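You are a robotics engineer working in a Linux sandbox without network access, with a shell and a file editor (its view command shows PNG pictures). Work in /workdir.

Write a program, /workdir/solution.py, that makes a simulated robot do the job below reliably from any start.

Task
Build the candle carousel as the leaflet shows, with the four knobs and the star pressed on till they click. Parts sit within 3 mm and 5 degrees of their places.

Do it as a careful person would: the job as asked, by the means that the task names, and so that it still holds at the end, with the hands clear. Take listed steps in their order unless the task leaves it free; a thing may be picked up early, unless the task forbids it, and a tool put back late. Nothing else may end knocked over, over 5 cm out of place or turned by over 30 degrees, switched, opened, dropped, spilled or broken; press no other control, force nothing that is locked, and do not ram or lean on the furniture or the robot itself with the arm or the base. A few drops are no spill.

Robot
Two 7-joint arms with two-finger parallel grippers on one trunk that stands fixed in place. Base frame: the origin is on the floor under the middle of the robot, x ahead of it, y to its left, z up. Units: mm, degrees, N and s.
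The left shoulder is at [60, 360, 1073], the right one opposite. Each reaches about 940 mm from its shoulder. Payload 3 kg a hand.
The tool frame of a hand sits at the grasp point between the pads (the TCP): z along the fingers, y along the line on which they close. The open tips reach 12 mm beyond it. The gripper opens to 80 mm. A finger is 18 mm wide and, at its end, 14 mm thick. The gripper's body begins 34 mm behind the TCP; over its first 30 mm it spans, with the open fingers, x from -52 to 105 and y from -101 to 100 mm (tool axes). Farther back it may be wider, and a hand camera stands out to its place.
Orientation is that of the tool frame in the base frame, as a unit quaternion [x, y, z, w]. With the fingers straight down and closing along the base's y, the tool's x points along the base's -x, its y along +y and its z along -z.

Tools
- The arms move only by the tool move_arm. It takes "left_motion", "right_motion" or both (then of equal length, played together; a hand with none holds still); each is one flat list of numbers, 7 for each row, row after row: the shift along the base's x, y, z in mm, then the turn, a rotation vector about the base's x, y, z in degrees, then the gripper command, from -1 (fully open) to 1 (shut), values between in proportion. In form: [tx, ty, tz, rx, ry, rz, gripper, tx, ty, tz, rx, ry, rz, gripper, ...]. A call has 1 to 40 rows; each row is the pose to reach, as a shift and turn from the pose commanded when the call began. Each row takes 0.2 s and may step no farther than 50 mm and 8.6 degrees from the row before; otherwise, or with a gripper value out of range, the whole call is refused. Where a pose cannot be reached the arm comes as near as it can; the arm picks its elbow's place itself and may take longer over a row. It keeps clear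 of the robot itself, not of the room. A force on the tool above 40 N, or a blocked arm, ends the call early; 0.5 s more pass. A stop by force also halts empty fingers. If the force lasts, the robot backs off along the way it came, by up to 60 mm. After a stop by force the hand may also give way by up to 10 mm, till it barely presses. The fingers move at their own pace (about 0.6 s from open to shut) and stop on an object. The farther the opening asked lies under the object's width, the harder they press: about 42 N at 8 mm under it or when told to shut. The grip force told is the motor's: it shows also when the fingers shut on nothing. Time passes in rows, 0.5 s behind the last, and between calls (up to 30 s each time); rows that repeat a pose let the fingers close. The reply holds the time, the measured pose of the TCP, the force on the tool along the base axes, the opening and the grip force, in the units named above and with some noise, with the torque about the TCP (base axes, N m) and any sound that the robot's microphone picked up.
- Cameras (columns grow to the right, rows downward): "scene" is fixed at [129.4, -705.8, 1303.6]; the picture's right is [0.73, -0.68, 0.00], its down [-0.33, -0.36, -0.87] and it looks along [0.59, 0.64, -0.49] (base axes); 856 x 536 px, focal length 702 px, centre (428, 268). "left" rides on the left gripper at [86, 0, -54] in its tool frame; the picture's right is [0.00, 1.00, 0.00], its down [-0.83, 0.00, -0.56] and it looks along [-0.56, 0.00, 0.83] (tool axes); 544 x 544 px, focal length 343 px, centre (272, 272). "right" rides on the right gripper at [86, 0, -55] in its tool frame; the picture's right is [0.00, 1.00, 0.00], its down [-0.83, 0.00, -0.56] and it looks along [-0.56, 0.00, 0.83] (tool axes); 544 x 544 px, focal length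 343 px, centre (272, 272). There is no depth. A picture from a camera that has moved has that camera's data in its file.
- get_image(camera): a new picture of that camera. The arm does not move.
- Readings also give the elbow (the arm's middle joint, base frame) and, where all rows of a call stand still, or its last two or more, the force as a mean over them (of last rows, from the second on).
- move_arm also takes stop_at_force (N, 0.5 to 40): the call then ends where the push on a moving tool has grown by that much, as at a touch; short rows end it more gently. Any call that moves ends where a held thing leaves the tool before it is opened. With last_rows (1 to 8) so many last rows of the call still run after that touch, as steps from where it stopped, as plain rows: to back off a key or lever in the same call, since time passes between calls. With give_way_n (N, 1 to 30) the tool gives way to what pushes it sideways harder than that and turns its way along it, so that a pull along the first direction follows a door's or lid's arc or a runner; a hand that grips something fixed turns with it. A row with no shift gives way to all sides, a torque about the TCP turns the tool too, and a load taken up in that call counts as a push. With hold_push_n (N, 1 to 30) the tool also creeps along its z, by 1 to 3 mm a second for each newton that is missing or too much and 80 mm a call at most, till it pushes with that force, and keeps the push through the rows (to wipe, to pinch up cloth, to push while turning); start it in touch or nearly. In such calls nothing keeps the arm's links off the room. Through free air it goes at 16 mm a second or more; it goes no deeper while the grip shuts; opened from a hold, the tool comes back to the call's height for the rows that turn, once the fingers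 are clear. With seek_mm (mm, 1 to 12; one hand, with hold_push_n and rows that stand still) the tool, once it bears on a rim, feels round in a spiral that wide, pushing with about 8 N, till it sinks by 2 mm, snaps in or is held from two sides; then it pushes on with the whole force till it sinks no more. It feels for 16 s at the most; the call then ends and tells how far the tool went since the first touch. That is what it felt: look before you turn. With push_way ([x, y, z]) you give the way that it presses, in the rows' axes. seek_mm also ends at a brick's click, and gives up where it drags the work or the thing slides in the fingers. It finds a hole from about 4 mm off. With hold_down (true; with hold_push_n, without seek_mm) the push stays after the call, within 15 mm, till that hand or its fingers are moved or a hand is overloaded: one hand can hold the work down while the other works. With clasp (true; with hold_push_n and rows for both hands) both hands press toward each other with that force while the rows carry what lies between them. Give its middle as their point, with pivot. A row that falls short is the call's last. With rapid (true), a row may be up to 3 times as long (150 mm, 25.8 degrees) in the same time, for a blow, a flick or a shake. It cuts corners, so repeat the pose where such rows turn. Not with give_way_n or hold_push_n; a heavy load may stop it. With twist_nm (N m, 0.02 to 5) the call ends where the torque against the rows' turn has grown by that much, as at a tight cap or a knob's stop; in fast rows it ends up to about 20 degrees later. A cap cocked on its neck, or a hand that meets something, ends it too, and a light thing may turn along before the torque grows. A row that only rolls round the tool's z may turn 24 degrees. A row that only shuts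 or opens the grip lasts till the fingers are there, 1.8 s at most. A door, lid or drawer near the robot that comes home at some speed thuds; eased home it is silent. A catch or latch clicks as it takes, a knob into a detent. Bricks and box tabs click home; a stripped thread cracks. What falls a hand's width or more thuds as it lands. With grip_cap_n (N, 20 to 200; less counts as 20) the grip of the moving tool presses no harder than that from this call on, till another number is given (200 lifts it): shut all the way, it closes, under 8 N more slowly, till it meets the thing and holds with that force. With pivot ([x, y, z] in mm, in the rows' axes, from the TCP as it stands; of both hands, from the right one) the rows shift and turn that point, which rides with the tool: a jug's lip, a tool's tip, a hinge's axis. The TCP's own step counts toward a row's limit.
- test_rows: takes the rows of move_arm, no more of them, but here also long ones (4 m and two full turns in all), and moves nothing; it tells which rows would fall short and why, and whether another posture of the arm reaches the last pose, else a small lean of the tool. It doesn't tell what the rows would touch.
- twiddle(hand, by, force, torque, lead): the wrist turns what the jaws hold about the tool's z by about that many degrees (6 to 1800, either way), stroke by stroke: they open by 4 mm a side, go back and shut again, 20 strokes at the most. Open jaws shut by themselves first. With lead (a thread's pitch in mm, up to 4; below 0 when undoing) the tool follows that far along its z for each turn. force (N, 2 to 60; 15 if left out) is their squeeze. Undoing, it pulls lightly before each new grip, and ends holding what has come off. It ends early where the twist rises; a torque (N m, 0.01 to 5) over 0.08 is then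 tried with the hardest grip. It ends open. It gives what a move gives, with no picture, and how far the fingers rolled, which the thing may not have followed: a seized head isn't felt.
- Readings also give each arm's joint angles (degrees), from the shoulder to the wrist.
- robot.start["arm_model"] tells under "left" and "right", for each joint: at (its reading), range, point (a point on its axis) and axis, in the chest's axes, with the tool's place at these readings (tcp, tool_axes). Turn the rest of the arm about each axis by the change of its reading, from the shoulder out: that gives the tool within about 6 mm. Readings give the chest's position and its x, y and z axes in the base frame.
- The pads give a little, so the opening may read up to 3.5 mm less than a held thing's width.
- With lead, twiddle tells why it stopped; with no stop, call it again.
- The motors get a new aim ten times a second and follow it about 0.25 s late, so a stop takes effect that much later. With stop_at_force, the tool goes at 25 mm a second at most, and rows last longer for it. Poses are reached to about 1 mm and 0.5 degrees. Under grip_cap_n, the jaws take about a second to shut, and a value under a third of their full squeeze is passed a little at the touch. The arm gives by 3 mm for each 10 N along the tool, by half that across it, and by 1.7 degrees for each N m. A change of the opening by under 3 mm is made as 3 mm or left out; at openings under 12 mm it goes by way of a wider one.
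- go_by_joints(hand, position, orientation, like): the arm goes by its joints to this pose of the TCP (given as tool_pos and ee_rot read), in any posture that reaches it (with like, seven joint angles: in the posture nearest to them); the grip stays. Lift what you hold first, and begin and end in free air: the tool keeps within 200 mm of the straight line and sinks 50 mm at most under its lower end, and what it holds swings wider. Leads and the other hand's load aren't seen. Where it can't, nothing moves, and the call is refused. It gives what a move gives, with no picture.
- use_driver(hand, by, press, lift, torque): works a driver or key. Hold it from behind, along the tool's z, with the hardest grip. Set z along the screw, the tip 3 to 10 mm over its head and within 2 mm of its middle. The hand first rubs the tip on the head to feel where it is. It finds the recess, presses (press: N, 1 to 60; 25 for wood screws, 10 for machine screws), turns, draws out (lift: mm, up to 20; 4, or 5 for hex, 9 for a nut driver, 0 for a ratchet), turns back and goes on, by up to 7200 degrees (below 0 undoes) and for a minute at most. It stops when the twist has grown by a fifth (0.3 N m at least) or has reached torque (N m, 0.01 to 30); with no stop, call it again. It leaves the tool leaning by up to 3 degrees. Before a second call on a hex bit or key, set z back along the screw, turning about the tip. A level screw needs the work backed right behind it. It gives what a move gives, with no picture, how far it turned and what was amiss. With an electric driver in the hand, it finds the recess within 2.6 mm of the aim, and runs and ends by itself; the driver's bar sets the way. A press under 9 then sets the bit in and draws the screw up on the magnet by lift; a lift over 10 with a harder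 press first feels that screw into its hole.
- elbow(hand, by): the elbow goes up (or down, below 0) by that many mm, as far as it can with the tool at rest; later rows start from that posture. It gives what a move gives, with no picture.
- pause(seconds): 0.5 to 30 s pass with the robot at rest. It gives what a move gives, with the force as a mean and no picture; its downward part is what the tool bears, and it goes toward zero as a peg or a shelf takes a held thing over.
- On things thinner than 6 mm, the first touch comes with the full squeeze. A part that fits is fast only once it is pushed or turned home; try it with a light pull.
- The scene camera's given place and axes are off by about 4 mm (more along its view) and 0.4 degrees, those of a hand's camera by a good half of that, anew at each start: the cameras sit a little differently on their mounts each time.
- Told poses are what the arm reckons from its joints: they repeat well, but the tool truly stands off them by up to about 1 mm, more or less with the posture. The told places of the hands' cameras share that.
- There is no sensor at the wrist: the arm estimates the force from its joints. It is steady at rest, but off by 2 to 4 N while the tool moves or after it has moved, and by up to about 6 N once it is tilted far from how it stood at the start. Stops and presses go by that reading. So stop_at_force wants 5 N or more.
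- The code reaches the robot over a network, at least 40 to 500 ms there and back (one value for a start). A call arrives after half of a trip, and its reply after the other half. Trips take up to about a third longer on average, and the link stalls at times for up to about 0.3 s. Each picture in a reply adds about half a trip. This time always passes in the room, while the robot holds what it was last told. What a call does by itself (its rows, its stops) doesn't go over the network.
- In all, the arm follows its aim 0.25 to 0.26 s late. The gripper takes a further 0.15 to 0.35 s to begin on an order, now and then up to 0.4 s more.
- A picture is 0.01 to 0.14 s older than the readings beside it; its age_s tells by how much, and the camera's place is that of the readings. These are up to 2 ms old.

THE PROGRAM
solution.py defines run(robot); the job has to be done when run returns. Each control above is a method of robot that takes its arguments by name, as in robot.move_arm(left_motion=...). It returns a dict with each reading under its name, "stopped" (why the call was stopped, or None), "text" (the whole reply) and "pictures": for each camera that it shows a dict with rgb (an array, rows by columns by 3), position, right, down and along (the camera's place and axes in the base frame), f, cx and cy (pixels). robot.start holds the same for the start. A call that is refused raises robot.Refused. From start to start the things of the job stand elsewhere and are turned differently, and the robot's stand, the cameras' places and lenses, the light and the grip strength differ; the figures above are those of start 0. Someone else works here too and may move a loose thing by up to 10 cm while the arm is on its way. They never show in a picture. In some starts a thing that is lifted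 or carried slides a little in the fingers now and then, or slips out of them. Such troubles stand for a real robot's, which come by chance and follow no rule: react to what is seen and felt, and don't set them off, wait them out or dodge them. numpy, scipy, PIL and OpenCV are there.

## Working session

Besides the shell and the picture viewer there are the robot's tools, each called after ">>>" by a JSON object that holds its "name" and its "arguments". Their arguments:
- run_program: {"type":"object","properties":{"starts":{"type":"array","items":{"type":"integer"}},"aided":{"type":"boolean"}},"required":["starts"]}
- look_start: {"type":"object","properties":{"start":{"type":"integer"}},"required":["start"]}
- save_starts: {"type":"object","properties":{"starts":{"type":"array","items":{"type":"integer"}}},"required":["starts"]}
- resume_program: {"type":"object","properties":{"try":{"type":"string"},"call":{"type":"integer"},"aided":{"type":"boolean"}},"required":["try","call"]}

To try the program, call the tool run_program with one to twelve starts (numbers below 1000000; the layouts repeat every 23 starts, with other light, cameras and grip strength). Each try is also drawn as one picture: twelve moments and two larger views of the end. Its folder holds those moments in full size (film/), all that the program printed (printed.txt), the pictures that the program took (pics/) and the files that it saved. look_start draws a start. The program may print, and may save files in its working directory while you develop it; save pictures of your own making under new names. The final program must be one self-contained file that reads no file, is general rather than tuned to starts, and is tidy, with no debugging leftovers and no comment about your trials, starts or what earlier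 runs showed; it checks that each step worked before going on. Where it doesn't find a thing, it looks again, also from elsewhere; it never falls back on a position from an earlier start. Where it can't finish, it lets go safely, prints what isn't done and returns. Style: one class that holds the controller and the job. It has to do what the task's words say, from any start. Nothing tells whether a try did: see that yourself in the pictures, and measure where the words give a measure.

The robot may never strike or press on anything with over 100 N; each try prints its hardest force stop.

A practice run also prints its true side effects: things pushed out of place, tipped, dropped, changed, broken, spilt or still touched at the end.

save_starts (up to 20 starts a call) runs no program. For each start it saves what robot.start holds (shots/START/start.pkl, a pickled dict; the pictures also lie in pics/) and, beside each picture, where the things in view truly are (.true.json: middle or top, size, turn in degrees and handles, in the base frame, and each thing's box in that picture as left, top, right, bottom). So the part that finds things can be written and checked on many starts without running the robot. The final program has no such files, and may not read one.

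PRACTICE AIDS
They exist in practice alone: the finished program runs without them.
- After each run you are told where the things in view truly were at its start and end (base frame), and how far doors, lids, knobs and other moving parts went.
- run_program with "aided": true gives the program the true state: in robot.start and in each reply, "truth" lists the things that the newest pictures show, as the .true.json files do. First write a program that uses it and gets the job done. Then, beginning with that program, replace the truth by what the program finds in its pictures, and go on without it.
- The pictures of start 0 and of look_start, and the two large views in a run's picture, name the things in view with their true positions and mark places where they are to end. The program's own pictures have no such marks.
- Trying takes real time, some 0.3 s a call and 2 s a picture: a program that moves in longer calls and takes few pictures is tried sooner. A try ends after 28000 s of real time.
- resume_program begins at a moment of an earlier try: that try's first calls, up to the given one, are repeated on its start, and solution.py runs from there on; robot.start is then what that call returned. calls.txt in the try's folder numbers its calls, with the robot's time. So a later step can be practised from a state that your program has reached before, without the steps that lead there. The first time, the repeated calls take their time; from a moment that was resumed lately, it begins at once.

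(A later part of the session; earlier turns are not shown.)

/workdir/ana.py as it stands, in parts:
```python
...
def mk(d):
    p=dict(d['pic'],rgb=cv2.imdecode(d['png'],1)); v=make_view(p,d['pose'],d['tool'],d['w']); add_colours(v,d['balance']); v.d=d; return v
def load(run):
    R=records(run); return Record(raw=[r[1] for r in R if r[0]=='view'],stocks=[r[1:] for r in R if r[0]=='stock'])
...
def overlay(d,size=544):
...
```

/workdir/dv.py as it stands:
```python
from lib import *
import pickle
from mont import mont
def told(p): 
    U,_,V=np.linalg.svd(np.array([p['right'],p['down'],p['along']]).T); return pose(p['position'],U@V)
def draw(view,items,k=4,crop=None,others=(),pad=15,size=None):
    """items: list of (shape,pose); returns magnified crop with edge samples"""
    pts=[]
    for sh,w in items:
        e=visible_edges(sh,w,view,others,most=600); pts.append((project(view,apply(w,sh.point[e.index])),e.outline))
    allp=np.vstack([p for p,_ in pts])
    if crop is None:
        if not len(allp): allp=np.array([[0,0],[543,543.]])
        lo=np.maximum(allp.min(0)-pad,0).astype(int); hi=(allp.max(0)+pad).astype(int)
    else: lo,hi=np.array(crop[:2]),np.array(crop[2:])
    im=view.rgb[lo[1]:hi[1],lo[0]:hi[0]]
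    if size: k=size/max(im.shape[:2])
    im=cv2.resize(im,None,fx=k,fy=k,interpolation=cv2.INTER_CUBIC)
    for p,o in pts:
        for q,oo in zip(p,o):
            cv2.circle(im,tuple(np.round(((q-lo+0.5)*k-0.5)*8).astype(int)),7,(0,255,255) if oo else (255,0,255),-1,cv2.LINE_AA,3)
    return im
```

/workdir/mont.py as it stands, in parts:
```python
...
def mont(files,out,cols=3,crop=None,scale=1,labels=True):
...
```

View /workdir/runs/008_start2/film.png

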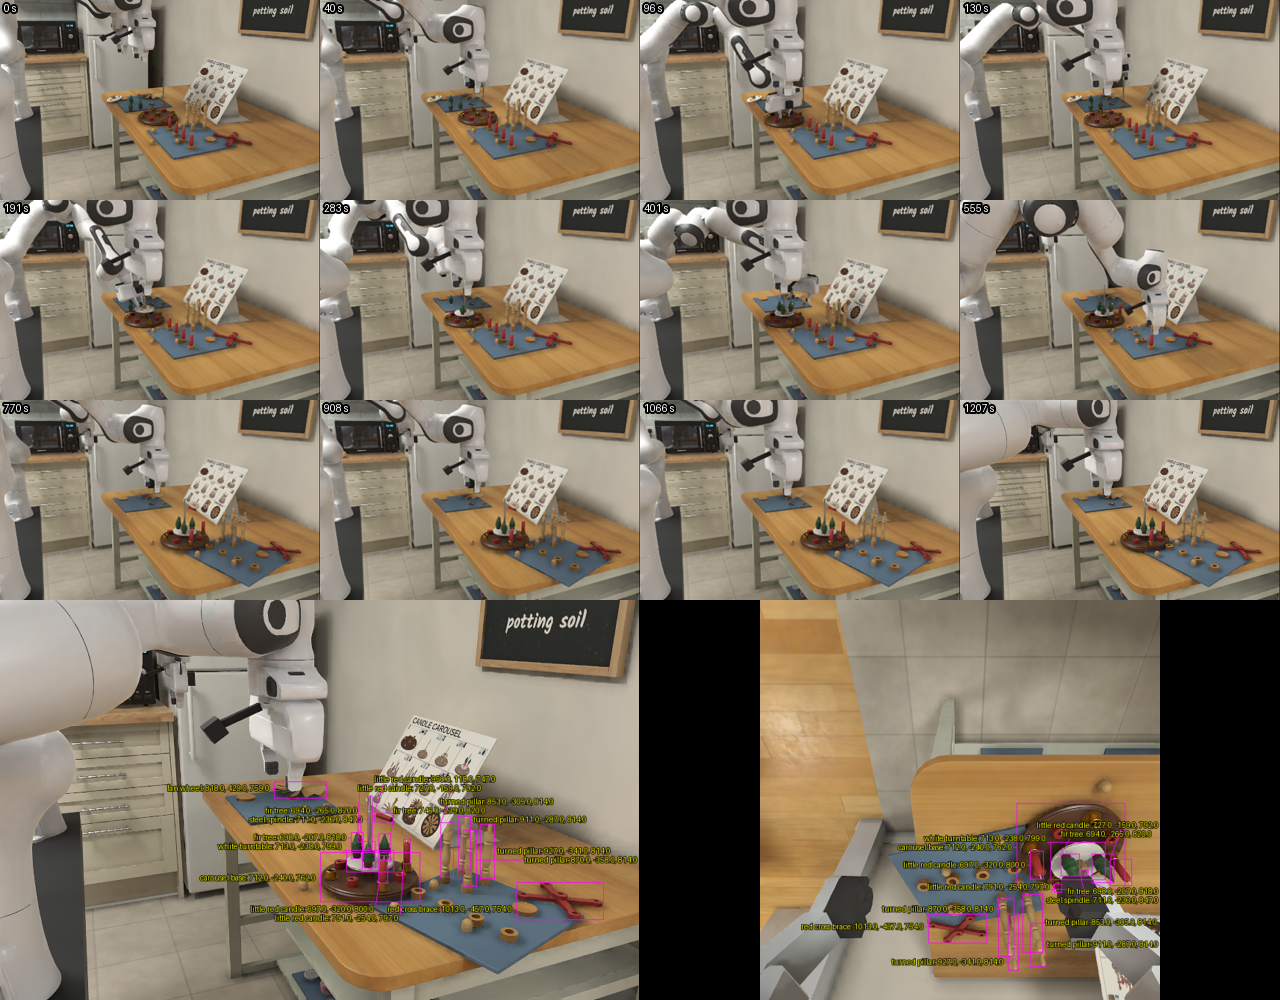

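```bash
cd /workdir; grep -n "^!!\|^> " runs/008_start2/log.txt | cut -c1-120 | head -30; sed -n '38,135p' runs/008_start2/log.txt | sed 's/ j\[[^]]*\]//' | cut -c1-200
```

```text
1:> recover   [0]
2:> take_stock   [0]
38:> draw_base_near   [65]
66:> advance spindle  [123]
101:> advance turntable  [163]
137:> advance tree  [220]
191:> advance tree  [281]
235:> advance tree  [338]
275:> advance candle  [395]
330:!! insert: RuntimeError('the candle is not in its seat')
331:!! advance: RuntimeError('the candle is not in its seat')
332:> recover   [476]
333:> take_stock   [476]
368:> advance candle  [536]
410:> advance candle  [600]
451:> advance candle  [656]
488:!! measure_seat: RuntimeError('the base is not where it was')
489:!! insert: RuntimeError('the base is not where it was')
490:!! advance: RuntimeError('the base is not where it was')
491:> recover   [704]
494:!! set_down: RuntimeError('the right arm did not reach its pose')
495:!! recover: RuntimeError('the right arm did not reach its pose')
496:> recover   [725]
508:> take_stock   [760]
556:> advance candle  [904]
567:!! advance: RuntimeError('there is no way to take the candle')
568:> recover   [934]
569:> take_stock   [934]
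616:> advance candle  [1062]
627:!! advance: RuntimeError('there is no way to take the candle')
> draw_base_near   [65]
 > inspect base(712.4 48.4 741.1 | t1.1 az3 yaw84.6)  [65]
  > look_at [712.8  48.4 759.1]  [65]
  #27 72s r n22 d(-269.8 -419.7 60.1) -> [449.9, -449.4, 1049.9] F[0.9, -0.7, -2.0] w80.0  
  #28 77s l n23 d(263.1 -401.8 -225.5) -> [713.5, 48.2, 824.4] F[-1.6, 1.0, -1.1] w80.0  
    view 12 (713.1 48.0 824.5 | t179.6 az108 yaw90.1)
  #30 81s l n16 d(-0.7 0.2 -0.3) -> [713.2, 48.7, 824.1] F[-0.5, 1.4, -0.6] w80.0  
    view 13 (712.9 48.1 824.3 | t179.7 az-34 yaw165.0)
   = base(712.7 48.2 740.0 | t0.1 az88 yaw84.7)
 > pick base(712.7 48.2 740.0 | t0.1 az88 yaw84.7) move[0.0 arm0 seat0 open39 pick(712.7 48.3 773.0 | t179.9 az-92 yaw106.7) put(640.3 48.3 773.0 | t179.9 az-92 yaw106.7)]  [91]
  #32 85s l n13 d(-0.5 -0.4 -24.6) -> [712.5, 47.8, 799.6] F[-0.3, 1.4, -1.2] w39.1  
  #33 88s l n13 d(0.2 0.5 -26.6){'stop_at_force': 7.0} -> [712.1, 48.5, 773.0] F[0.4, 1.9, -0.7] w39.1  
  #34 90s l n3 d(0.0 0.0 0.0) -> [712.1, 48.3, 773.1] F[-2.6, -0.6, -1.6] w23.6  
  #35 91s l n2 d(0.0 0.0 1.5) -> [712.0, 48.5, 773.1] F[-2.5, 0.6, -3.1] w23.6  
  #36 96s l n22 d(-72.4 0.0 0.0){'stop_at_force': 12} -> [640.0, 49.1, 772.9] F[0.2, 0.9, -5.5] w23.6  
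  #37 97s l n3 d(0.0 0.0 -2.0){'stop_at_force': 7.0} -> [640.2, 49.0, 772.8] F[0.1, 0.7, -0.6] w23.6  
 > let_go left 0  [110]
  #38 99s l n3 d(0.0 0.0 0.0) -> [640.2, 49.0, 772.9] F[-0.2, 0.9, -0.6] w38.8  
 < let_go base(640.2 48.9 739.8 | t0.2 az98 yaw-95.2)
  #39 100s l n4 d(0.0 0.0 30.0) -> [639.7, 48.9, 802.7] F[-0.2, 0.5, -1.5] w38.8  
 > inspect base(640.2 48.9 739.8 | t0.2 az98 yaw-95.2)  [113]
  > look_at [640.2  49.  757.8]  [113]
  #40 105s l n22 d(-189.7 401.1 247.3) -> [450.2, 449.7, 1049.5] F[-0.8, -0.1, -1.4] w38.8  
  #41 111s r n25 d(190.3 498.4 -227.1) -> [640.4, 48.6, 823.3] F[-0.9, -0.8, -1.3] w80.0  
    view 14 (640.2 48.4 822.8 | t179.6 az97 yaw-165.3)
  #43 115s r n16 d(-0.2 0.4 -0.5) -> [640.0, 48.9, 822.0] F[0.2, -1.3, 0.3] w80.0  
    view 15 (640.1 48.9 821.7 | t179.5 az14 yaw-90.1)
   = base(639.8 48.2 739.9 | t0.1 az-64 yaw-95.4)
> advance spindle  [123]
 > inspect spindle(824.7 235.4 752.8 | t0.3 az-179 yaw0.0)  [123]
  > look_at [824.4 235.4 835.8]  [123]
  #45 120s r n25 d(-190.0 -498.9 228.0) -> [450.1, -449.6, 1050.2] F[0.9, -0.6, 0.3] w80.0  
  #46 126s l n20 d(360.5 -214.2 -149.5) -> [810.6, 236.0, 900.2] F[-2.2, 0.0, 0.2] w80.0  
    view 16 (810.2 235.8 900.6 | t168.2 az0 yaw-179.7)
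  #48 130s l n15 d(7.1 11.1 -0.3) -> [817.5, 247.1, 899.8] F[-0.1, 1.2, -1.3] w80.0  
    view 17 (817.3 247.0 899.9 | t167.9 az-59 yaw119.8)
   = spindle(824.5 235.2 751.5 | t0.1 az84 yaw-0.0)
 > plan_for spindle(824.5 235.2 751.5 | t0.1 az84 yaw-0.0) .  [135]
 < plan_for move[0.1 arm0 seat0 open21 pick(824.6 235.5 900.1 | t170.0 az-1 yaw-180.0) put(639.9 48.0 910.4 | t170.1 az-65 yaw114.6)]
 > pick spindle(824.5 235.2 751.5 | t0.1 az84 yaw-0.0) move[0.1 arm0 seat0 open21 pick(824.6 235.5 900.1 | t170.0 az-1 yaw-180.0) put(639.9 48.0 910.4 | t170.1 az-65 yaw114.6)]  [135]
  #50 134s l n15 d(7.1 -11.6 20.3) -> [825.2, 234.7, 920.6] F[-1.9, 2.1, -1.4] w21.4  
  #51 137s l n12 d(-0.6 0.8 -20.5){'stop_at_force': 7.0} -> [824.6, 236.2, 899.9] F[0.2, -0.2, -0.1] w21.4  
  #52 138s l n3 d(0.0 0.0 0.0) -> [824.6, 236.2, 899.8] F[0.1, -0.2, -0.1] w5.6  
  #53 140s l n6 d(0.0 0.0 22.0) -> [824.7, 236.3, 922.0] F[0.4, 0.2, -3.8] w5.6  
 > insert left move[0.1 arm0 seat0 open21 pick(824.6 235.5 900.1 | t170.0 az-1 yaw-180.0) put(639.9 48.0 910.4 | t170.1 az-65 yaw114.6)]  [145]
  #54 144s l n16 d(-184.8 -188.3 16.5) -> [639.7, 47.6, 938.3] F[0.1, 0.9, -0.3] w5.6  
  #55 145s l n1 d(0.2 0.4 -1.9){'stop_at_force': 7.0} -> [640.3, 48.0, 936.7] F[-1.0, 0.7, -0.5] w5.6  
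    view 18 (639.9 48.0 936.6 | t169.9 az-66 yaw114.7)
  > measure_held left .  [152]
     fit share 0.48 seen 781 d[ 0.3 -0.6 -1.3] r[ 0.2  0.1 -0. ] doubt[0.7 0.  0.2 0.  0.3 0. ]
  > measure_seat spindle 0 .  [152]
     fit share 0.56 seen 3226 d[-0.4  0.2 -1.3] r[0.2 0.1 0. ] doubt[0.  0.  0.1 0.1 0.  0. ]
  < measure_seat (639.5 48.4 760.6 | t0.3 az-62 yaw-95.4)
  #57 146s l n3 d(-0.9 0.8 -6.3) -> [638.9, 48.2, 929.5] F[-0.6, 0.2, -2.5] w5.6  
  #58 151s l n19 d(0.5 0.6 -21.6){'stop_at_force': 7.0} -> [640.1, 49.1, 909.7] F[-0.5, -0.3, 2.1] w5.6  
  > let_go left 0  [160]
  #59 152s l n3 d(0.0 0.0 0.0) -> [639.7, 49.6, 908.5] F[-0.2, -0.4, 0.3] w20.5  
  < let_go spindle(640.3 49.0 759.9 | t0.4 az-75 yaw-65.7)
  #60 154s l n5 d(0.0 0.0 45.0) -> [639.6, 49.6, 953.3] F[-1.5, 1.7, -2.1] w20.5  
    view 19 (639.1 49.5 953.6 | t170.2 az-66 yaw114.2)
  > sits spindle(639.5 48.4 760.6 | t0.3 az-62 yaw-65.7) .  [163]
     fit share 0.38 seen 548 d[ 0.8 -0.4 -1.3] r[-0.2 -0.3  0. ] doubt[0.2 0.5 0.7 0.2 0.1 0. ]
  < sits True
> advance turntable  [163]
 > inspect turntable(584.8 437.8 752.4 | t13.3 az166 yaw100.7)  [163]
  > look_at [581.9 438.6 765. ]  [163]
  #62 160s l n20 d(-57.7 389.0 -123.3) -> [581.8, 438.4, 830.1] F[-0.7, 1.0, -0.2] w79.4  
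    view 20 (581.7 438.3 830.1 | t179.9 az-98 yaw-149.8)
  #64 164s l n16 d(0.1 0.2 -0.1) -> [582.3, 438.8, 830.5] F[-1.3, 1.6, -1.0] w79.4  
    view 21 (582.1 438.6 830.7 | t179.6 az99 yaw134.8)
   = turntable(585.3 437.7 750.6 | t13.3 az165 yaw100.7)
 > plan_for turntable(585.3 437.7 750.6 | t13.3 az165 yaw100.7) .  [172]
 < plan_for move[2.1 arm0 seat0 open22 pick(574.0 471.3 769.6 | t138.6 az-64 yaw92.1) put(625.8 78.2 803.8 | t146.3 az-65 yaw114.7)]
 > pick turntable(585.3 437.7 750.6 | t13.3 az165 yaw100.7) move[2.1 arm0 seat0 open22 pick(574.0 471.3 769.6 | t138.6 az-64 yaw92.1) put(625.8 78.2 803.8 | t146.3 az-65 yaw114.7)]  [173]
  #66 169s l n16 d(-8.3 32.5 -40.9) -> [573.8, 471.2, 788.8] F[-0.7, -0.9, -3.1] w21.7  
  #67 172s l n11 d(0.2 0.1 -19.2){'stop_at_force': 7.0} -> [573.5, 471.3, 770.1] F[-1.3, 1.6, -1.9] w21.7  
  #68 173s l n3 d(0.0 0.0 0.0) -> [573.5, 471.3, 770.0] F[-1.3, 1.5, -1.9] w5.0  
  #69 175s l n6 d(0.0 0.0 22.0) -> [573.7, 471.4, 791.7] F[0.0, 0.6, -2.7] w5.0  
 > insert left move[2.1 arm0 seat0 open22 pick(574.0 471.3 769.6 | t138.6 az-64 yaw92.1) put(625.8 78.2 803.8 | t146.3 az-65 yaw114.7)]  [184]
  #70 180s l n21 d(52.1 -393.2 172.1) -> [625.8, 78.1, 963.8] F[-0.3, 0.4, -0.9] w5.0  
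  #71 181s l n1 d(0.0 0.1 -2.0){'stop_at_force': 7.0} -> [626.2, 78.3, 962.2] F[0.6, 0.9, -1.0] w5.0  
    view 22 (625.6 78.1 962.6 | t146.2 az-66 yaw114.9)
  > measure_held left .  [192]
     fit share 0.47 seen 789 d[ 0.   0.9 -0.3] r[-0.6  0.3  1. ] doubt[0.2 0.1 0.  0.1 0.1 0.2]
  > measure_seat turntable 0 .  [192]
     fit share 0.58 seen 1879 d[ 0.3 -0.8  0.2] r[-0.1 -0.  -0.2] doubt[0.1 0.1 0.1 0.1 0.1 0.1]
     fit share 0.56 seen 676 d[-0.2  0.3 -0.3] r[-0.  -0.1 -0. ] doubt[0.1 0.2 0.3 0.3 0.1 0.7]
  < measure_seat (639.6 47.9 780.5 | t0.1 az-67 yaw-95.6)
  #73 182s l n3 d(-0.5 -1.5 -6.1) -> [625.2, 76.9, 955.6] F[-0.4, 0.7, -2.5] w5.0  
  #74 191s l n40 d(0.4 -0.1 -131.7){'stop_at_force': 7.0} -> [625.8, 76.7, 824.7] F[-0.6, 1.8, -1.2] w5.0  
  #75 195s l n19 d(-0.1 0.1 -23.1){'stop_at_force': 7.0} -> [625.2, 77.7, 804.4] F[0.0, 1.0, -0.6] w5.0 stopped in row 19 (left hand): the force on the tool changed by as much as was asked; the comman
  > let_go left 0  [216]
  #76 197s l n3 d(0.0 0.0 0.0) -> [625.2, 77.6, 804.3] F[0.0, 0.9, -0.6] w22.0  
  < let_go turntable(639.0 48.9 780.7 | t0.2 az-83 yaw115.5)
  #77 198s l n5 d(0.0 0.0 45.0) -> [625.6, 77.4, 849.4] F[0.1, -0.4, -1.6] w22.0  
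    view 23 (625.0 77.5 849.5 | t146.6 az-65 yaw114.1)
  > sits turntable(639.8 47.6 780.7 | t0.2 az-50 yaw114.6) .  [220]
     fit share 0.50 seen 1183 d[-1.   1.5  1.7] r[-0.3 -0.2  1.1] doubt[0.1 0.1 0.1 0.1 0.1 0.1]
```

```bash
cd /workdir; cat > lg.sh <<'EOF'
#!/bin/bash
# lg.sh RUN FROM TO [width]
sed -n "$2,$3p" /workdir/runs/$1/log.txt | sed "s/ j\[[^]]*\]//; s/{'stop_at_force': \([0-9.]*\)}/ G\1/; s/stopped in row \([0-9]*\) ([a-z]* hand): the force on the tool changed by as much as was asked[^{]*/TOUCH@\1 /; s/ doubt\[.*//; s/ move\[.*\]  \[/ [/" | grep -v "^ *> \(plan_for\|look_at\|let_go\|measure_held\|measure_seat\)" | cut -c1-${4:-190}
EOF
chmod +x lg.sh; ./lg.sh 008_start2 275 331; ./lg.sh 008_start2 470 507 260
```

```text
> advance candle  [395]
 < plan_for move[0.4 arm1 seat1 open30 pick(699.3 -251.3 798.7 | t170.9 az-180 yaw180.0) put(721.8 41.1 808.5 | t170.2 az-37 yaw-35.4)]
 < plan_for move[0.4 arm1 seat1 open30 pick(699.3 -119.1 797.8 | t170.2 az-163 yaw-165.1) put(721.8 41.1 808.5 | t170.2 az-37 yaw-35.4)]
 < plan_for move[0.4 arm1 seat1 open30 pick(699.5 -317.3 797.8 | t170.2 az-165 yaw-165.0) put(721.8 41.1 808.5 | t170.2 az-37 yaw-35.4)]
 < plan_for move[0.4 arm1 seat1 open30 pick(699.2 -185.2 797.7 | t170.4 az-164 yaw-165.0) put(721.8 41.1 808.5 | t170.2 az-37 yaw-35.4)]
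 > inspect candle(700.1 -251.3 750.1 | t0.9 az176 yaw0.0)  [397]
  #134 348s l n20 d(-138.5 247.5 124.8) -> [536.6, 295.1, 984.0] F[-0.7, -0.8, -0.1] w40.6  
  #135 351s l n13 d(-86.6 154.9 66.0) -> [449.9, 450.5, 1049.8] F[0.1, 0.7, -0.4] w40.6  
  #136 356s r n18 d(249.2 198.8 -205.0) -> [699.8, -251.6, 844.8] F[-0.2, -0.6, -0.2] w79.7  
    view 38 (699.9 -251.6 844.8 | t179.9 az-52 yaw-120.3)
  #138 359s r n15 d(-0.2 0.3 0.3) -> [699.9, -251.1, 845.7] F[0.0, -0.6, -0.5] w79.7  
    view 39 (699.6 -251.3 845.2 | t179.8 az73 yaw165.1)
   = candle(700.4 -251.7 747.7 | t0.2 az148 yaw-0.0)
 < plan_for move[0.4 arm1 seat1 open30 pick(700.3 -251.6 796.2 | t170.1 az-180 yaw180.0) put(721.8 41.1 808.5 | t170.2 az-37 yaw-35.4)]
 > pick candle(700.4 -251.7 747.7 | t0.2 az148 yaw-0.0) [413]
  #140 363s r n9 d(0.4 -0.5 -8.9) -> [699.5, -251.1, 836.5] F[-0.4, -0.8, -0.6] w30.1  
  #141 367s r n16 d(0.8 -0.5 -40.3) G7.0 -> [700.4, -252.2, 796.7] F[1.2, -0.5, 0.4] w30.1  
  #142 369s r n3 d(0.0 0.0 0.0) -> [700.4, -252.2, 796.6] F[1.1, -0.7, 0.6] w13.9  
  #143 371s r n6 d(0.0 0.0 22.0) -> [700.9, -252.0, 818.2] F[-0.8, 0.6, -1.7] w11.8  
 > insert right [424]
  #144 375s r n18 d(14.2 199.9 20.7) -> [714.6, -52.1, 839.1] F[-1.5, -1.4, -0.6] w11.8  
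  #145 378s r n10 d(7.2 93.2 -2.1) -> [721.9, 41.0, 837.1] F[-0.1, -1.5, -1.1] w12.1  
  #146 378s r n1 d(-0.1 0.1 -2.1) G7.0 -> [722.1, 40.6, 835.0] F[0.8, -2.1, 0.1] w12.1  
    view 40 (722.0 40.7 834.8 | t170.0 az-36 yaw-35.3)
     fit share 0.39 seen 274 d[ 6.6 -7.3  3.3] r[-7.6 -7.1  0. ]
     fit share 0.41 seen 2669 d[-0.3 -0.7  0.1] r[ 0.1 -0.2 -0.1]
  < measure_seat (721.2 40.2 760.3 | t0.0 az-66 yaw-95.5)
  #148 381s r n9 d(-1.8 0.8 -7.9) -> [720.3, 41.5, 827.1] F[0.8, -0.8, 1.9] w12.1  
  #149 386s r n19 d(0.0 -0.1 -23.0) G7.0 -> [720.9, 41.7, 805.1] F[1.8, -0.1, 4.1] w12.1  
  #150 387s r n3 d(0.0 0.0 0.0) -> [720.3, 42.0, 803.9] F[0.1, -0.8, 0.6] w30.1  
  < let_go candle(721.6 40.7 758.8 | t0.3 az-43 yaw144.9)
  #151 389s r n5 d(0.0 0.0 45.0) -> [720.2, 41.7, 849.1] F[-0.4, 0.1, 0.3] w30.1  
    view 41 (720.1 41.7 848.8 | t177.8 az66 yaw-35.9)
  > sits candle(721.2 40.2 760.3 | t0.0 az-66 yaw144.6) .  [460]
     fit share 0.09 seen 202 d[ 0.6 -0.5 -0.8] r[0.  0.1 0. ]
  < sits False
  #153 393s r n16 d(-175.6 -319.6 140.6) -> [544.6, -278.1, 989.6] F[-0.1, -0.6, 0.5] w30.1  
  #154 395s r n10 d(-94.6 -171.9 60.4) -> [449.4, -449.7, 1049.7] F[-1.1, -0.3, -0.4] w30.1  
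  #155 401s l n24 d(271.3 -409.9 -194.6) -> [720.9, 40.2, 855.0] F[-1.1, 2.0, 1.3] w79.4  
    view 42 (720.8 40.0 855.3 | t179.8 az62 yaw-150.0)
  #157 406s l n17 d(0.3 0.0 0.3) -> [721.2, 40.5, 855.8] F[-1.1, 0.8, -1.4] w79.4  
    view 43 (721.2 40.1 856.1 | t179.6 az149 yaw135.1)
  > sits candle(721.2 40.2 760.3 | t0.0 az-66 yaw144.6) .  [476]
     fit share 0.03 seen 394 d[-0.6  0.9 -0.8] r[ 0.   0.2 -0. ]
  < sits False
!! insert: RuntimeError('the candle is not in its seat')
!! advance: RuntimeError('the candle is not in its seat')
 > insert right [681]
  #225 568s r n15 d(-67.0 283.0 18.9) -> [631.9, -35.0, 835.4] F[0.1, -0.4, 0.8] w13.9  
  #226 569s r n1 d(0.2 0.6 -1.4) G7.0 -> [632.8, -34.0, 834.3] F[-0.4, -1.1, -0.3] w13.9  
    view 66 (632.6 -34.3 834.1 | t179.6 az-163 yaw-140.6)
     fit share 0.71 seen 288 d[0.2 0.5 0.2] r[-0.4  0.9  0. ]
     fit share 0.49 seen 2248 d[0.2 1.4 0.1] r[-0.  -0.2 -0. ]
  < measure_seat (632.0 -33.0 760.6 | t0.1 az80 yaw-95.5)
  #228 570s r n3 d(-1.7 0.3 -6.3) -> [630.9, -33.5, 828.1] F[-0.3, -0.1, 0.2] w13.9  
  #229 574s r n19 d(0.2 -0.2 -23.1) G7.0 -> [631.3, -33.2, 814.4] F[0.3, -0.3, -2.1] w13.9 TOUCH@15 {'stopped in row 15 (right hand)': "the force on the tool changed by as much as was asked; the commanded pose now lies on the row's line, as far along as the to
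  #230 575s r n3 d(0.0 0.0 19.6) -> [631.4, -34.1, 834.6] F[-0.5, -0.9, -4.6] w13.9  
  #231 576s r n1 d(-0.3 0.4 -0.6) G7.0 -> [631.5, -34.2, 834.3] F[-0.4, -0.8, -5.9] w13.9  
    view 67 (631.4 -34.3 834.2 | t179.0 az9 yaw-140.7)
     fit share 0.54 seen 324 d[3.4 3.1 0.4] r[ 3.5 -3.8  0. ]
     fit share 0.24 seen 2283 d[ 0.2 -0.3  3.1] r[-0.1  0.1  0.6]
!! measure_seat: RuntimeError('the base is not where it was')
!! insert: RuntimeError('the base is not where it was')
!! advance: RuntimeError('the base is not where it was')
> recover   [704]
 > set_down right (700.2 -317.8 748.0 | t0.2 az171 yaw0.0)  [704]
  #233 580s r n15 d(67.0 -283.6 -12.2) -> [699.1, -316.9, 826.8] F[-1.2, 2.2, 5.4] w13.9  
!! set_down: RuntimeError('the right arm did not reach its pose')
!! recover: RuntimeError('the right arm did not reach its pose')
> recover   [725]
 > set_down right (700.2 -317.8 748.0 | t0.2 az171 yaw0.0)  [725]
  #234 581s r n6 d(-0.6 -0.9 -4.7) -> [698.5, -317.3, 824.7] F[-2.3, 1.9, 9.6] w13.9  
    view 68 (698.6 -317.3 824.4 | t176.3 az-176 yaw-179.6)
     fit share 0.65 seen 306 d[-0.6  0.1  0.4] r[ 0.2 -0.4  0. ]
  #236 583s r n14 d(0.9 -0.5 -31.4) G6.0 -> [698.9, -318.6, 819.5] F[-1.6, -1.9, -2.3] w13.9 TOUCH@3 {'stopped in row 3 (right hand)': "the force on the tool changed by as much as was asked; the commanded pose now lies on the row's line, as far along as the to
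  #237 584s r n3 d(0.0 0.0 0.0) -> [699.3, -317.4, 818.5] F[-1.3, -0.6, 0.2] w30.1  
  < let_go candle(700.4 -318.3 773.2 | t1.1 az-162 yaw0.6)
  #238 586s r n5 d(0.0 0.0 40.0) -> [699.1, -317.1, 858.8] F[-0.8, -1.1, -0.7] w30.1  
 < set_down candle(700.4 -318.3 773.2 | t1.1 az-162 yaw0.6)
```

```bash
cd /workdir; cat > sv.py <<'EOF'
"""sv.py RUN i j k ... : montage of views with the model overlaid"""
from ana import *
D=load(sys.argv[1]); raw='-r' in sys.argv
ims=[(mk(D.raw[int(i)]).rgb if raw else overlay(D.raw[int(i)])) for i in sys.argv[2:] if i!='-r']
mont(ims,'v/m.png',3 if len(ims)!=4 else 2,scale=0.8 if len(ims)>2 else 1)
EOF
python sv.py 008_start2 40 41 66 67 68 69; grep -n "#2[23][0-9] " runs/008_start2/log.txt | sed -n '4,12p' | cut -c1-420
```

```text
469:  #224 564s r n6 d(0.0 0.0 22.0) -> [699.1, -317.4, 817.2] F[-0.6, -0.8, -1.5] w13.9 j[-31, 44, 38, 104, -37, 44, 27]  
471:  #225 568s r n15 d(-67.0 283.0 18.9) -> [631.9, -35.0, 835.4] F[0.1, -0.4, 0.8] w13.9 j[-10, 49, 46, 99, -44, 51, 16]  
472:  #226 569s r n1 d(0.2 0.6 -1.4){'stop_at_force': 7.0} -> [632.8, -34.0, 834.3] F[-0.4, -1.1, -0.3] w13.9 j[-10, 49, 46, 99, -44, 52, 15]  
479:  #228 570s r n3 d(-1.7 0.3 -6.3) -> [630.9, -33.5, 828.1] F[-0.3, -0.1, 0.2] w13.9 j[-10, 49, 45, 100, -45, 50, 16]  
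480:  #229 574s r n19 d(0.2 -0.2 -23.1){'stop_at_force': 7.0} -> [631.3, -33.2, 814.4] F[0.3, -0.3, -2.1] w13.9 j[-10, 51, 45, 100, -47, 49, 17] stopped in row 15 (right hand): the force on the tool changed by as much as was asked; the commanded pose now lies on the row's line, as far along as the tool got {'stopped in row 15 (right hand)': "the force on the tool changed by as much as was asked; the commanded pose no
481:  #230 575s r n3 d(0.0 0.0 19.6) -> [631.4, -34.1, 834.6] F[-0.5, -0.9, -4.6] w13.9 j[-10, 49, 46, 100, -46, 50, 16]  
482:  #231 576s r n1 d(-0.3 0.4 -0.6){'stop_at_force': 7.0} -> [631.5, -34.2, 834.3] F[-0.4, -0.8, -5.9] w13.9 j[-10, 49, 46, 100, -45, 50, 17]  
493:  #233 580s r n15 d(67.0 -283.6 -12.2) -> [699.1, -316.9, 826.8] F[-1.2, 2.2, 5.4] w13.9 j[-30, 45, 38, 102, -34, 50, 24]  
498:  #234 581s r n6 d(-0.6 -0.9 -4.7) -> [698.5, -317.3, 824.7] F[-2.3, 1.9, 9.6] w13.9 j[-30, 45, 38, 101, -35, 50, 24]  
```

View /workdir/v/m.png

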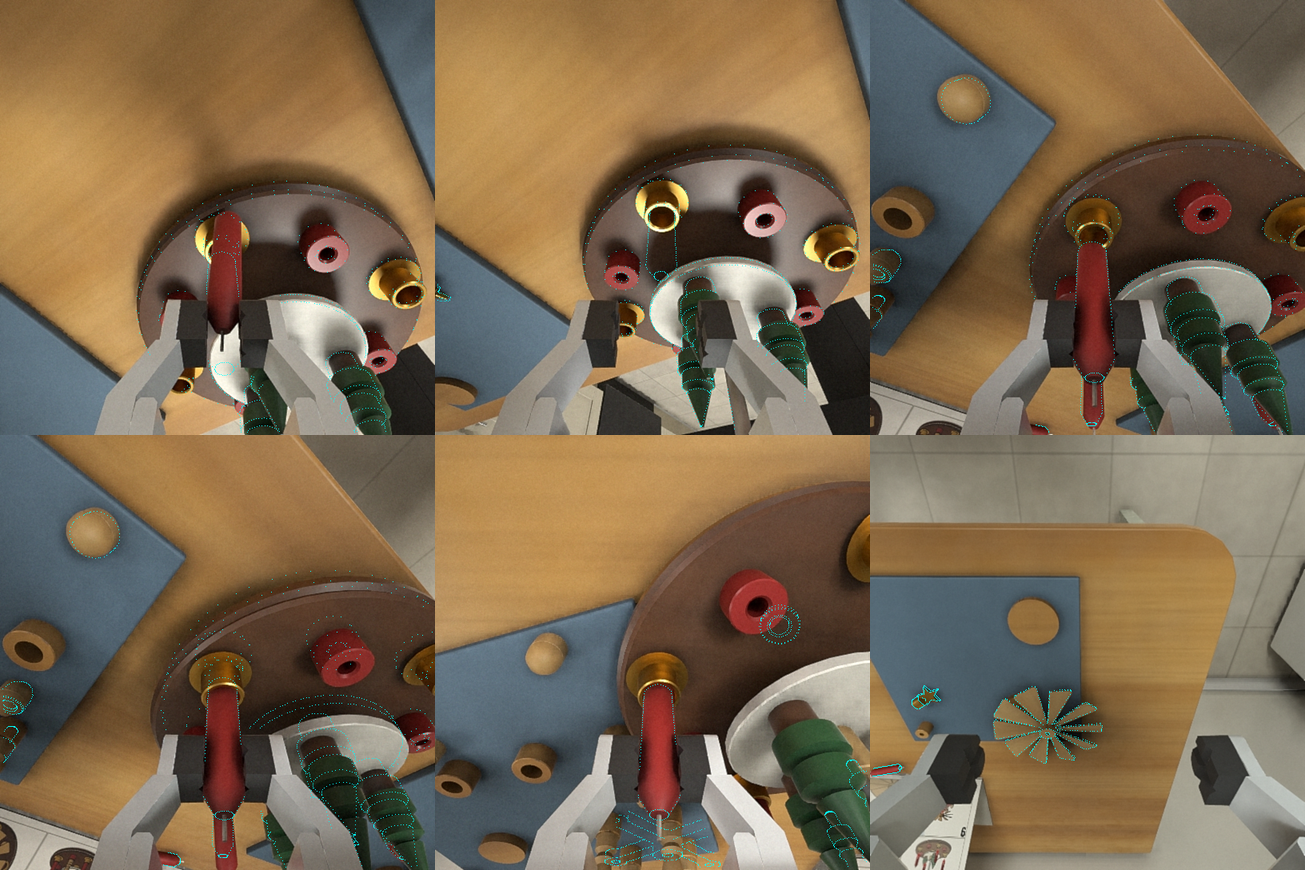

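```bash
cd /workdir; ./lg.sh 008_start2 137 274 | grep -A14 "> insert" | grep -v "view\|let_go\|> sits\|> insert\|^--" | cut -c1-150; ./lg.sh 008_start2 368 450 | grep -A14 "> insert" | grep -v "view\|let_go\|> sits\|> insert\|^--" | cut -c1-150
```

```text
  #88 231s r n14 d(4.2 -181.1 159.8) -> [620.8, 19.8, 957.8] F[-0.3, -0.8, 0.6] w23.6  
  #89 236s r n24 d(0.5 0.4 -118.5) G7.0 -> [621.6, 20.2, 839.4] F[0.3, -1.2, 0.4] w23.6  
     fit share 0.49 seen 743 d[0.9 1.2 1.4] r[0.1 0.8 0. ]
     fit share 0.46 seen 3264 d[-0.2  0.5  0.5] r[-0.1 -0.   0.3]
     fit share 0.68 seen 1091 d[-1.  -1.8  0.5] r[-0.1 -0.1 -0.2]
     fit share 0.68 seen 1089 d[-1.  -1.8  0.5] r[-0.1 -0.1  8.8]
     fit share 0.68 seen 1089 d[-1.  -1.8  0.5] r[-0.1 -0.1 -9.2]
     fit share 0.50 seen 1084 d[-0.6 -1.4  0.2] r[-0.2 -0.   2.3]
     fit share 0.52 seen 1074 d[-0.8 -1.6  0.3] r[-0.2 -0.  -6.2]
  < measure_seat (620.0 19.0 787.8 | t0.0 az125 yaw115.7)
  #91 238s r n3 d(-2.8 -2.3 -6.5) -> [619.3, 18.1, 832.2] F[0.1, -1.8, 0.8] w23.6  
  #92 242s r n17 d(-0.5 -0.2 -18.8) G7.0 -> [619.1, 18.1, 814.4] F[-0.5, 0.1, 1.4] w23.6  
  #93 244s r n3 d(0.0 0.0 0.0) -> [619.1, 18.1, 814.4] F[-0.7, -0.1, 1.4] w40.6  
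  #109 283s l n21 d(-54.3 -142.2 159.0) -> [624.2, 76.4, 957.9] F[-0.8, -0.1, -0.2] w23.2  
  #110 288s l n24 d(0.1 -0.4 -117.6) G7.0 -> [624.4, 75.8, 840.0] F[0.7, 1.2, -0.8] w23.2  
     fit share 0.48 seen 762 d[ 0.4 -0.8 -0.6] r[ 1.2  1.4 -0. ]
     fit share 0.40 seen 3521 d[ 0.4 -0.   0.3] r[-0.  -0.1 -0.1]
     fit share 0.50 seen 1295 d[ 0.2  2.  -0. ] r[-0.   0.1 -0.3]
     fit share 0.50 seen 1295 d[ 0.2  2.  -0. ] r[-0.   0.1  8.7]
     fit share 0.50 seen 1295 d[ 0.2  2.  -0. ] r[ 0.   0.1 -9.3]
     fit share 0.31 seen 1316 d[ 0.2  2.  -0. ] r[0.1 0.2 9.5]
     fit share 0.29 seen 1223 d[ 0.4  1.6 -0.2] r[ 0.1  0.2 -2.6]
  < measure_seat (625.0 78.0 788.0 | t0.1 az111 yaw115.3)
  #112 290s l n3 d(-0.6 3.7 -4.8) -> [623.6, 79.5, 835.1] F[-0.3, -0.1, -2.3] w23.2  
  #113 294s l n17 d(0.2 0.0 -19.4) G7.0 -> [624.0, 79.8, 816.2] F[0.2, 0.4, -0.2] w23.2  
  #114 296s l n3 d(0.0 0.0 0.0) -> [624.0, 79.8, 816.2] F[0.3, 0.2, -1.0] w41.2  
  #125 323s l n20 d(7.5 -171.4 27.5) -> [667.2, 160.4, 825.6] F[-0.5, -0.2, -1.2] w23.6  
  #126 327s l n17 d(4.8 -114.8 132.6) -> [671.5, 46.0, 958.1] F[-1.1, 0.6, -0.3] w23.6  
  #127 332s l n24 d(0.5 -0.4 -117.5) G7.0 -> [672.3, 45.3, 840.4] F[0.5, 0.3, -0.9] w23.6  
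     fit share 0.46 seen 762 d[-1.5 -0.9  1. ] r[ 0.4 -1.  -0. ]
     fit share 0.38 seen 3222 d[-0.1  0.8  0.6] r[-0.1  0.2 -0.1]
     fit share 0.45 seen 1608 d[ 0.5  0.3 -0.6] r[-0.1 -0.2 -0.3]
     fit share 0.45 seen 1617 d[ 0.4  0.3 -0.6] r[-0.1 -0.1  8.7]
     fit share 0.45 seen 1639 d[ 0.7  0.4 -0.5] r[-0.1 -0.3 -9. ]
     fit share 0.45 seen 1607 d[ 0.5  0.2 -0.6] r[-0.1 -0.1 17.7]
     fit share 0.28 seen 1675 d[ 0.8  0.  -1.1] r[-0.2 -1.2 -9.3]
  < measure_seat (672.5 46.4 788.1 | t0.3 az77 yaw114.9)
  #129 334s l n3 d(2.2 2.4 -6.8) -> [673.9, 47.5, 833.8] F[-2.1, 0.4, 0.4] w23.6  
  #130 338s l n17 d(0.6 0.2 -19.7) G7.0 -> [675.4, 47.8, 814.9] F[-0.6, 0.5, 4.4] w23.6  
  #192 492s r n22 d(22.0 226.7 28.2) -> [722.4, 41.0, 846.7] F[-0.6, -0.5, -0.5] w13.9  
  #193 493s r n3 d(-0.2 0.2 -13.3) G7.0 -> [722.2, 41.3, 833.2] F[0.0, -1.2, -0.8] w13.9  
     fit share 0.74 seen 305 d[ 0.2 -0.5  0.6] r[-0.4 -0.   0. ]
     fit share 0.44 seen 2746 d[-0.1 -0.6  0.5] r[ 0.1 -0.8 -0. ]
  < measure_seat (721.1 40.6 760.0 | t0.1 az-51 yaw-95.4)
  #195 494s r n3 d(-1.2 -0.6 -4.7) -> [721.1, 40.8, 828.7] F[0.7, -0.9, -0.6] w13.9  
  #196 498s r n19 d(-0.1 -0.1 -23.2) G7.0 -> [720.9, 40.7, 809.4] F[-0.2, -2.1, 0.4] w13.9 TOUCH@18 {'stopped in row 18 (right hand)': "the force on t
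  #197 500s r n3 d(0.0 0.0 0.0) -> [720.9, 40.8, 809.4] F[-0.2, -1.9, 0.0] w30.1  
  #198 502s r n5 d(0.0 0.0 45.0) -> [721.0, 39.7, 854.6] F[0.3, -1.0, -2.2] w30.1  
     fit share 0.73 seen 183 d[-0.2  0.   2.3] r[0.3 0.7 0. ]
  #209 532s r n22 d(-52.5 249.4 18.8) -> [647.4, 130.0, 836.5] F[-0.2, -1.2, -1.2] w13.9  
  #210 533s r n1 d(-0.1 -0.1 -2.8) G7.0 -> [647.0, 130.0, 832.9] F[1.3, -1.5, -0.2] w13.9  
     fit share 0.76 seen 285 d[-0.4 -0.3  0.5] r[-0.7  0.9 -0. ]
     fit share 0.60 seen 1857 d[ 0.3 -1.2  0.3] r[-0.1  0.2 -0.1]
  < measure_seat (647.7 128.8 760.2 | t0.3 az19 yaw-95.5)
  #212 535s r n3 d(0.5 -1.5 -5.7) -> [647.9, 128.4, 827.8] F[-1.7, -0.3, 0.5] w13.9  
  #213 539s r n19 d(-0.4 0.1 -23.6) G7.0 -> [647.7, 128.8, 808.1] F[1.3, -1.0, 0.0] w13.9 TOUCH@19 {'stopped in row 19 (right hand)': "the force on th
  #214 541s r n3 d(0.0 0.0 0.0) -> [647.6, 128.8, 808.1] F[0.4, -1.3, -0.1] w29.8  
  #215 542s r n5 d(0.0 0.0 45.0) -> [647.7, 128.5, 852.4] F[0.3, 0.5, -0.4] w29.8  
     fit share 0.87 seen 200 d[ 0.2  0.7 -0.3] r[ 0.2  0.2 -0. ]
```

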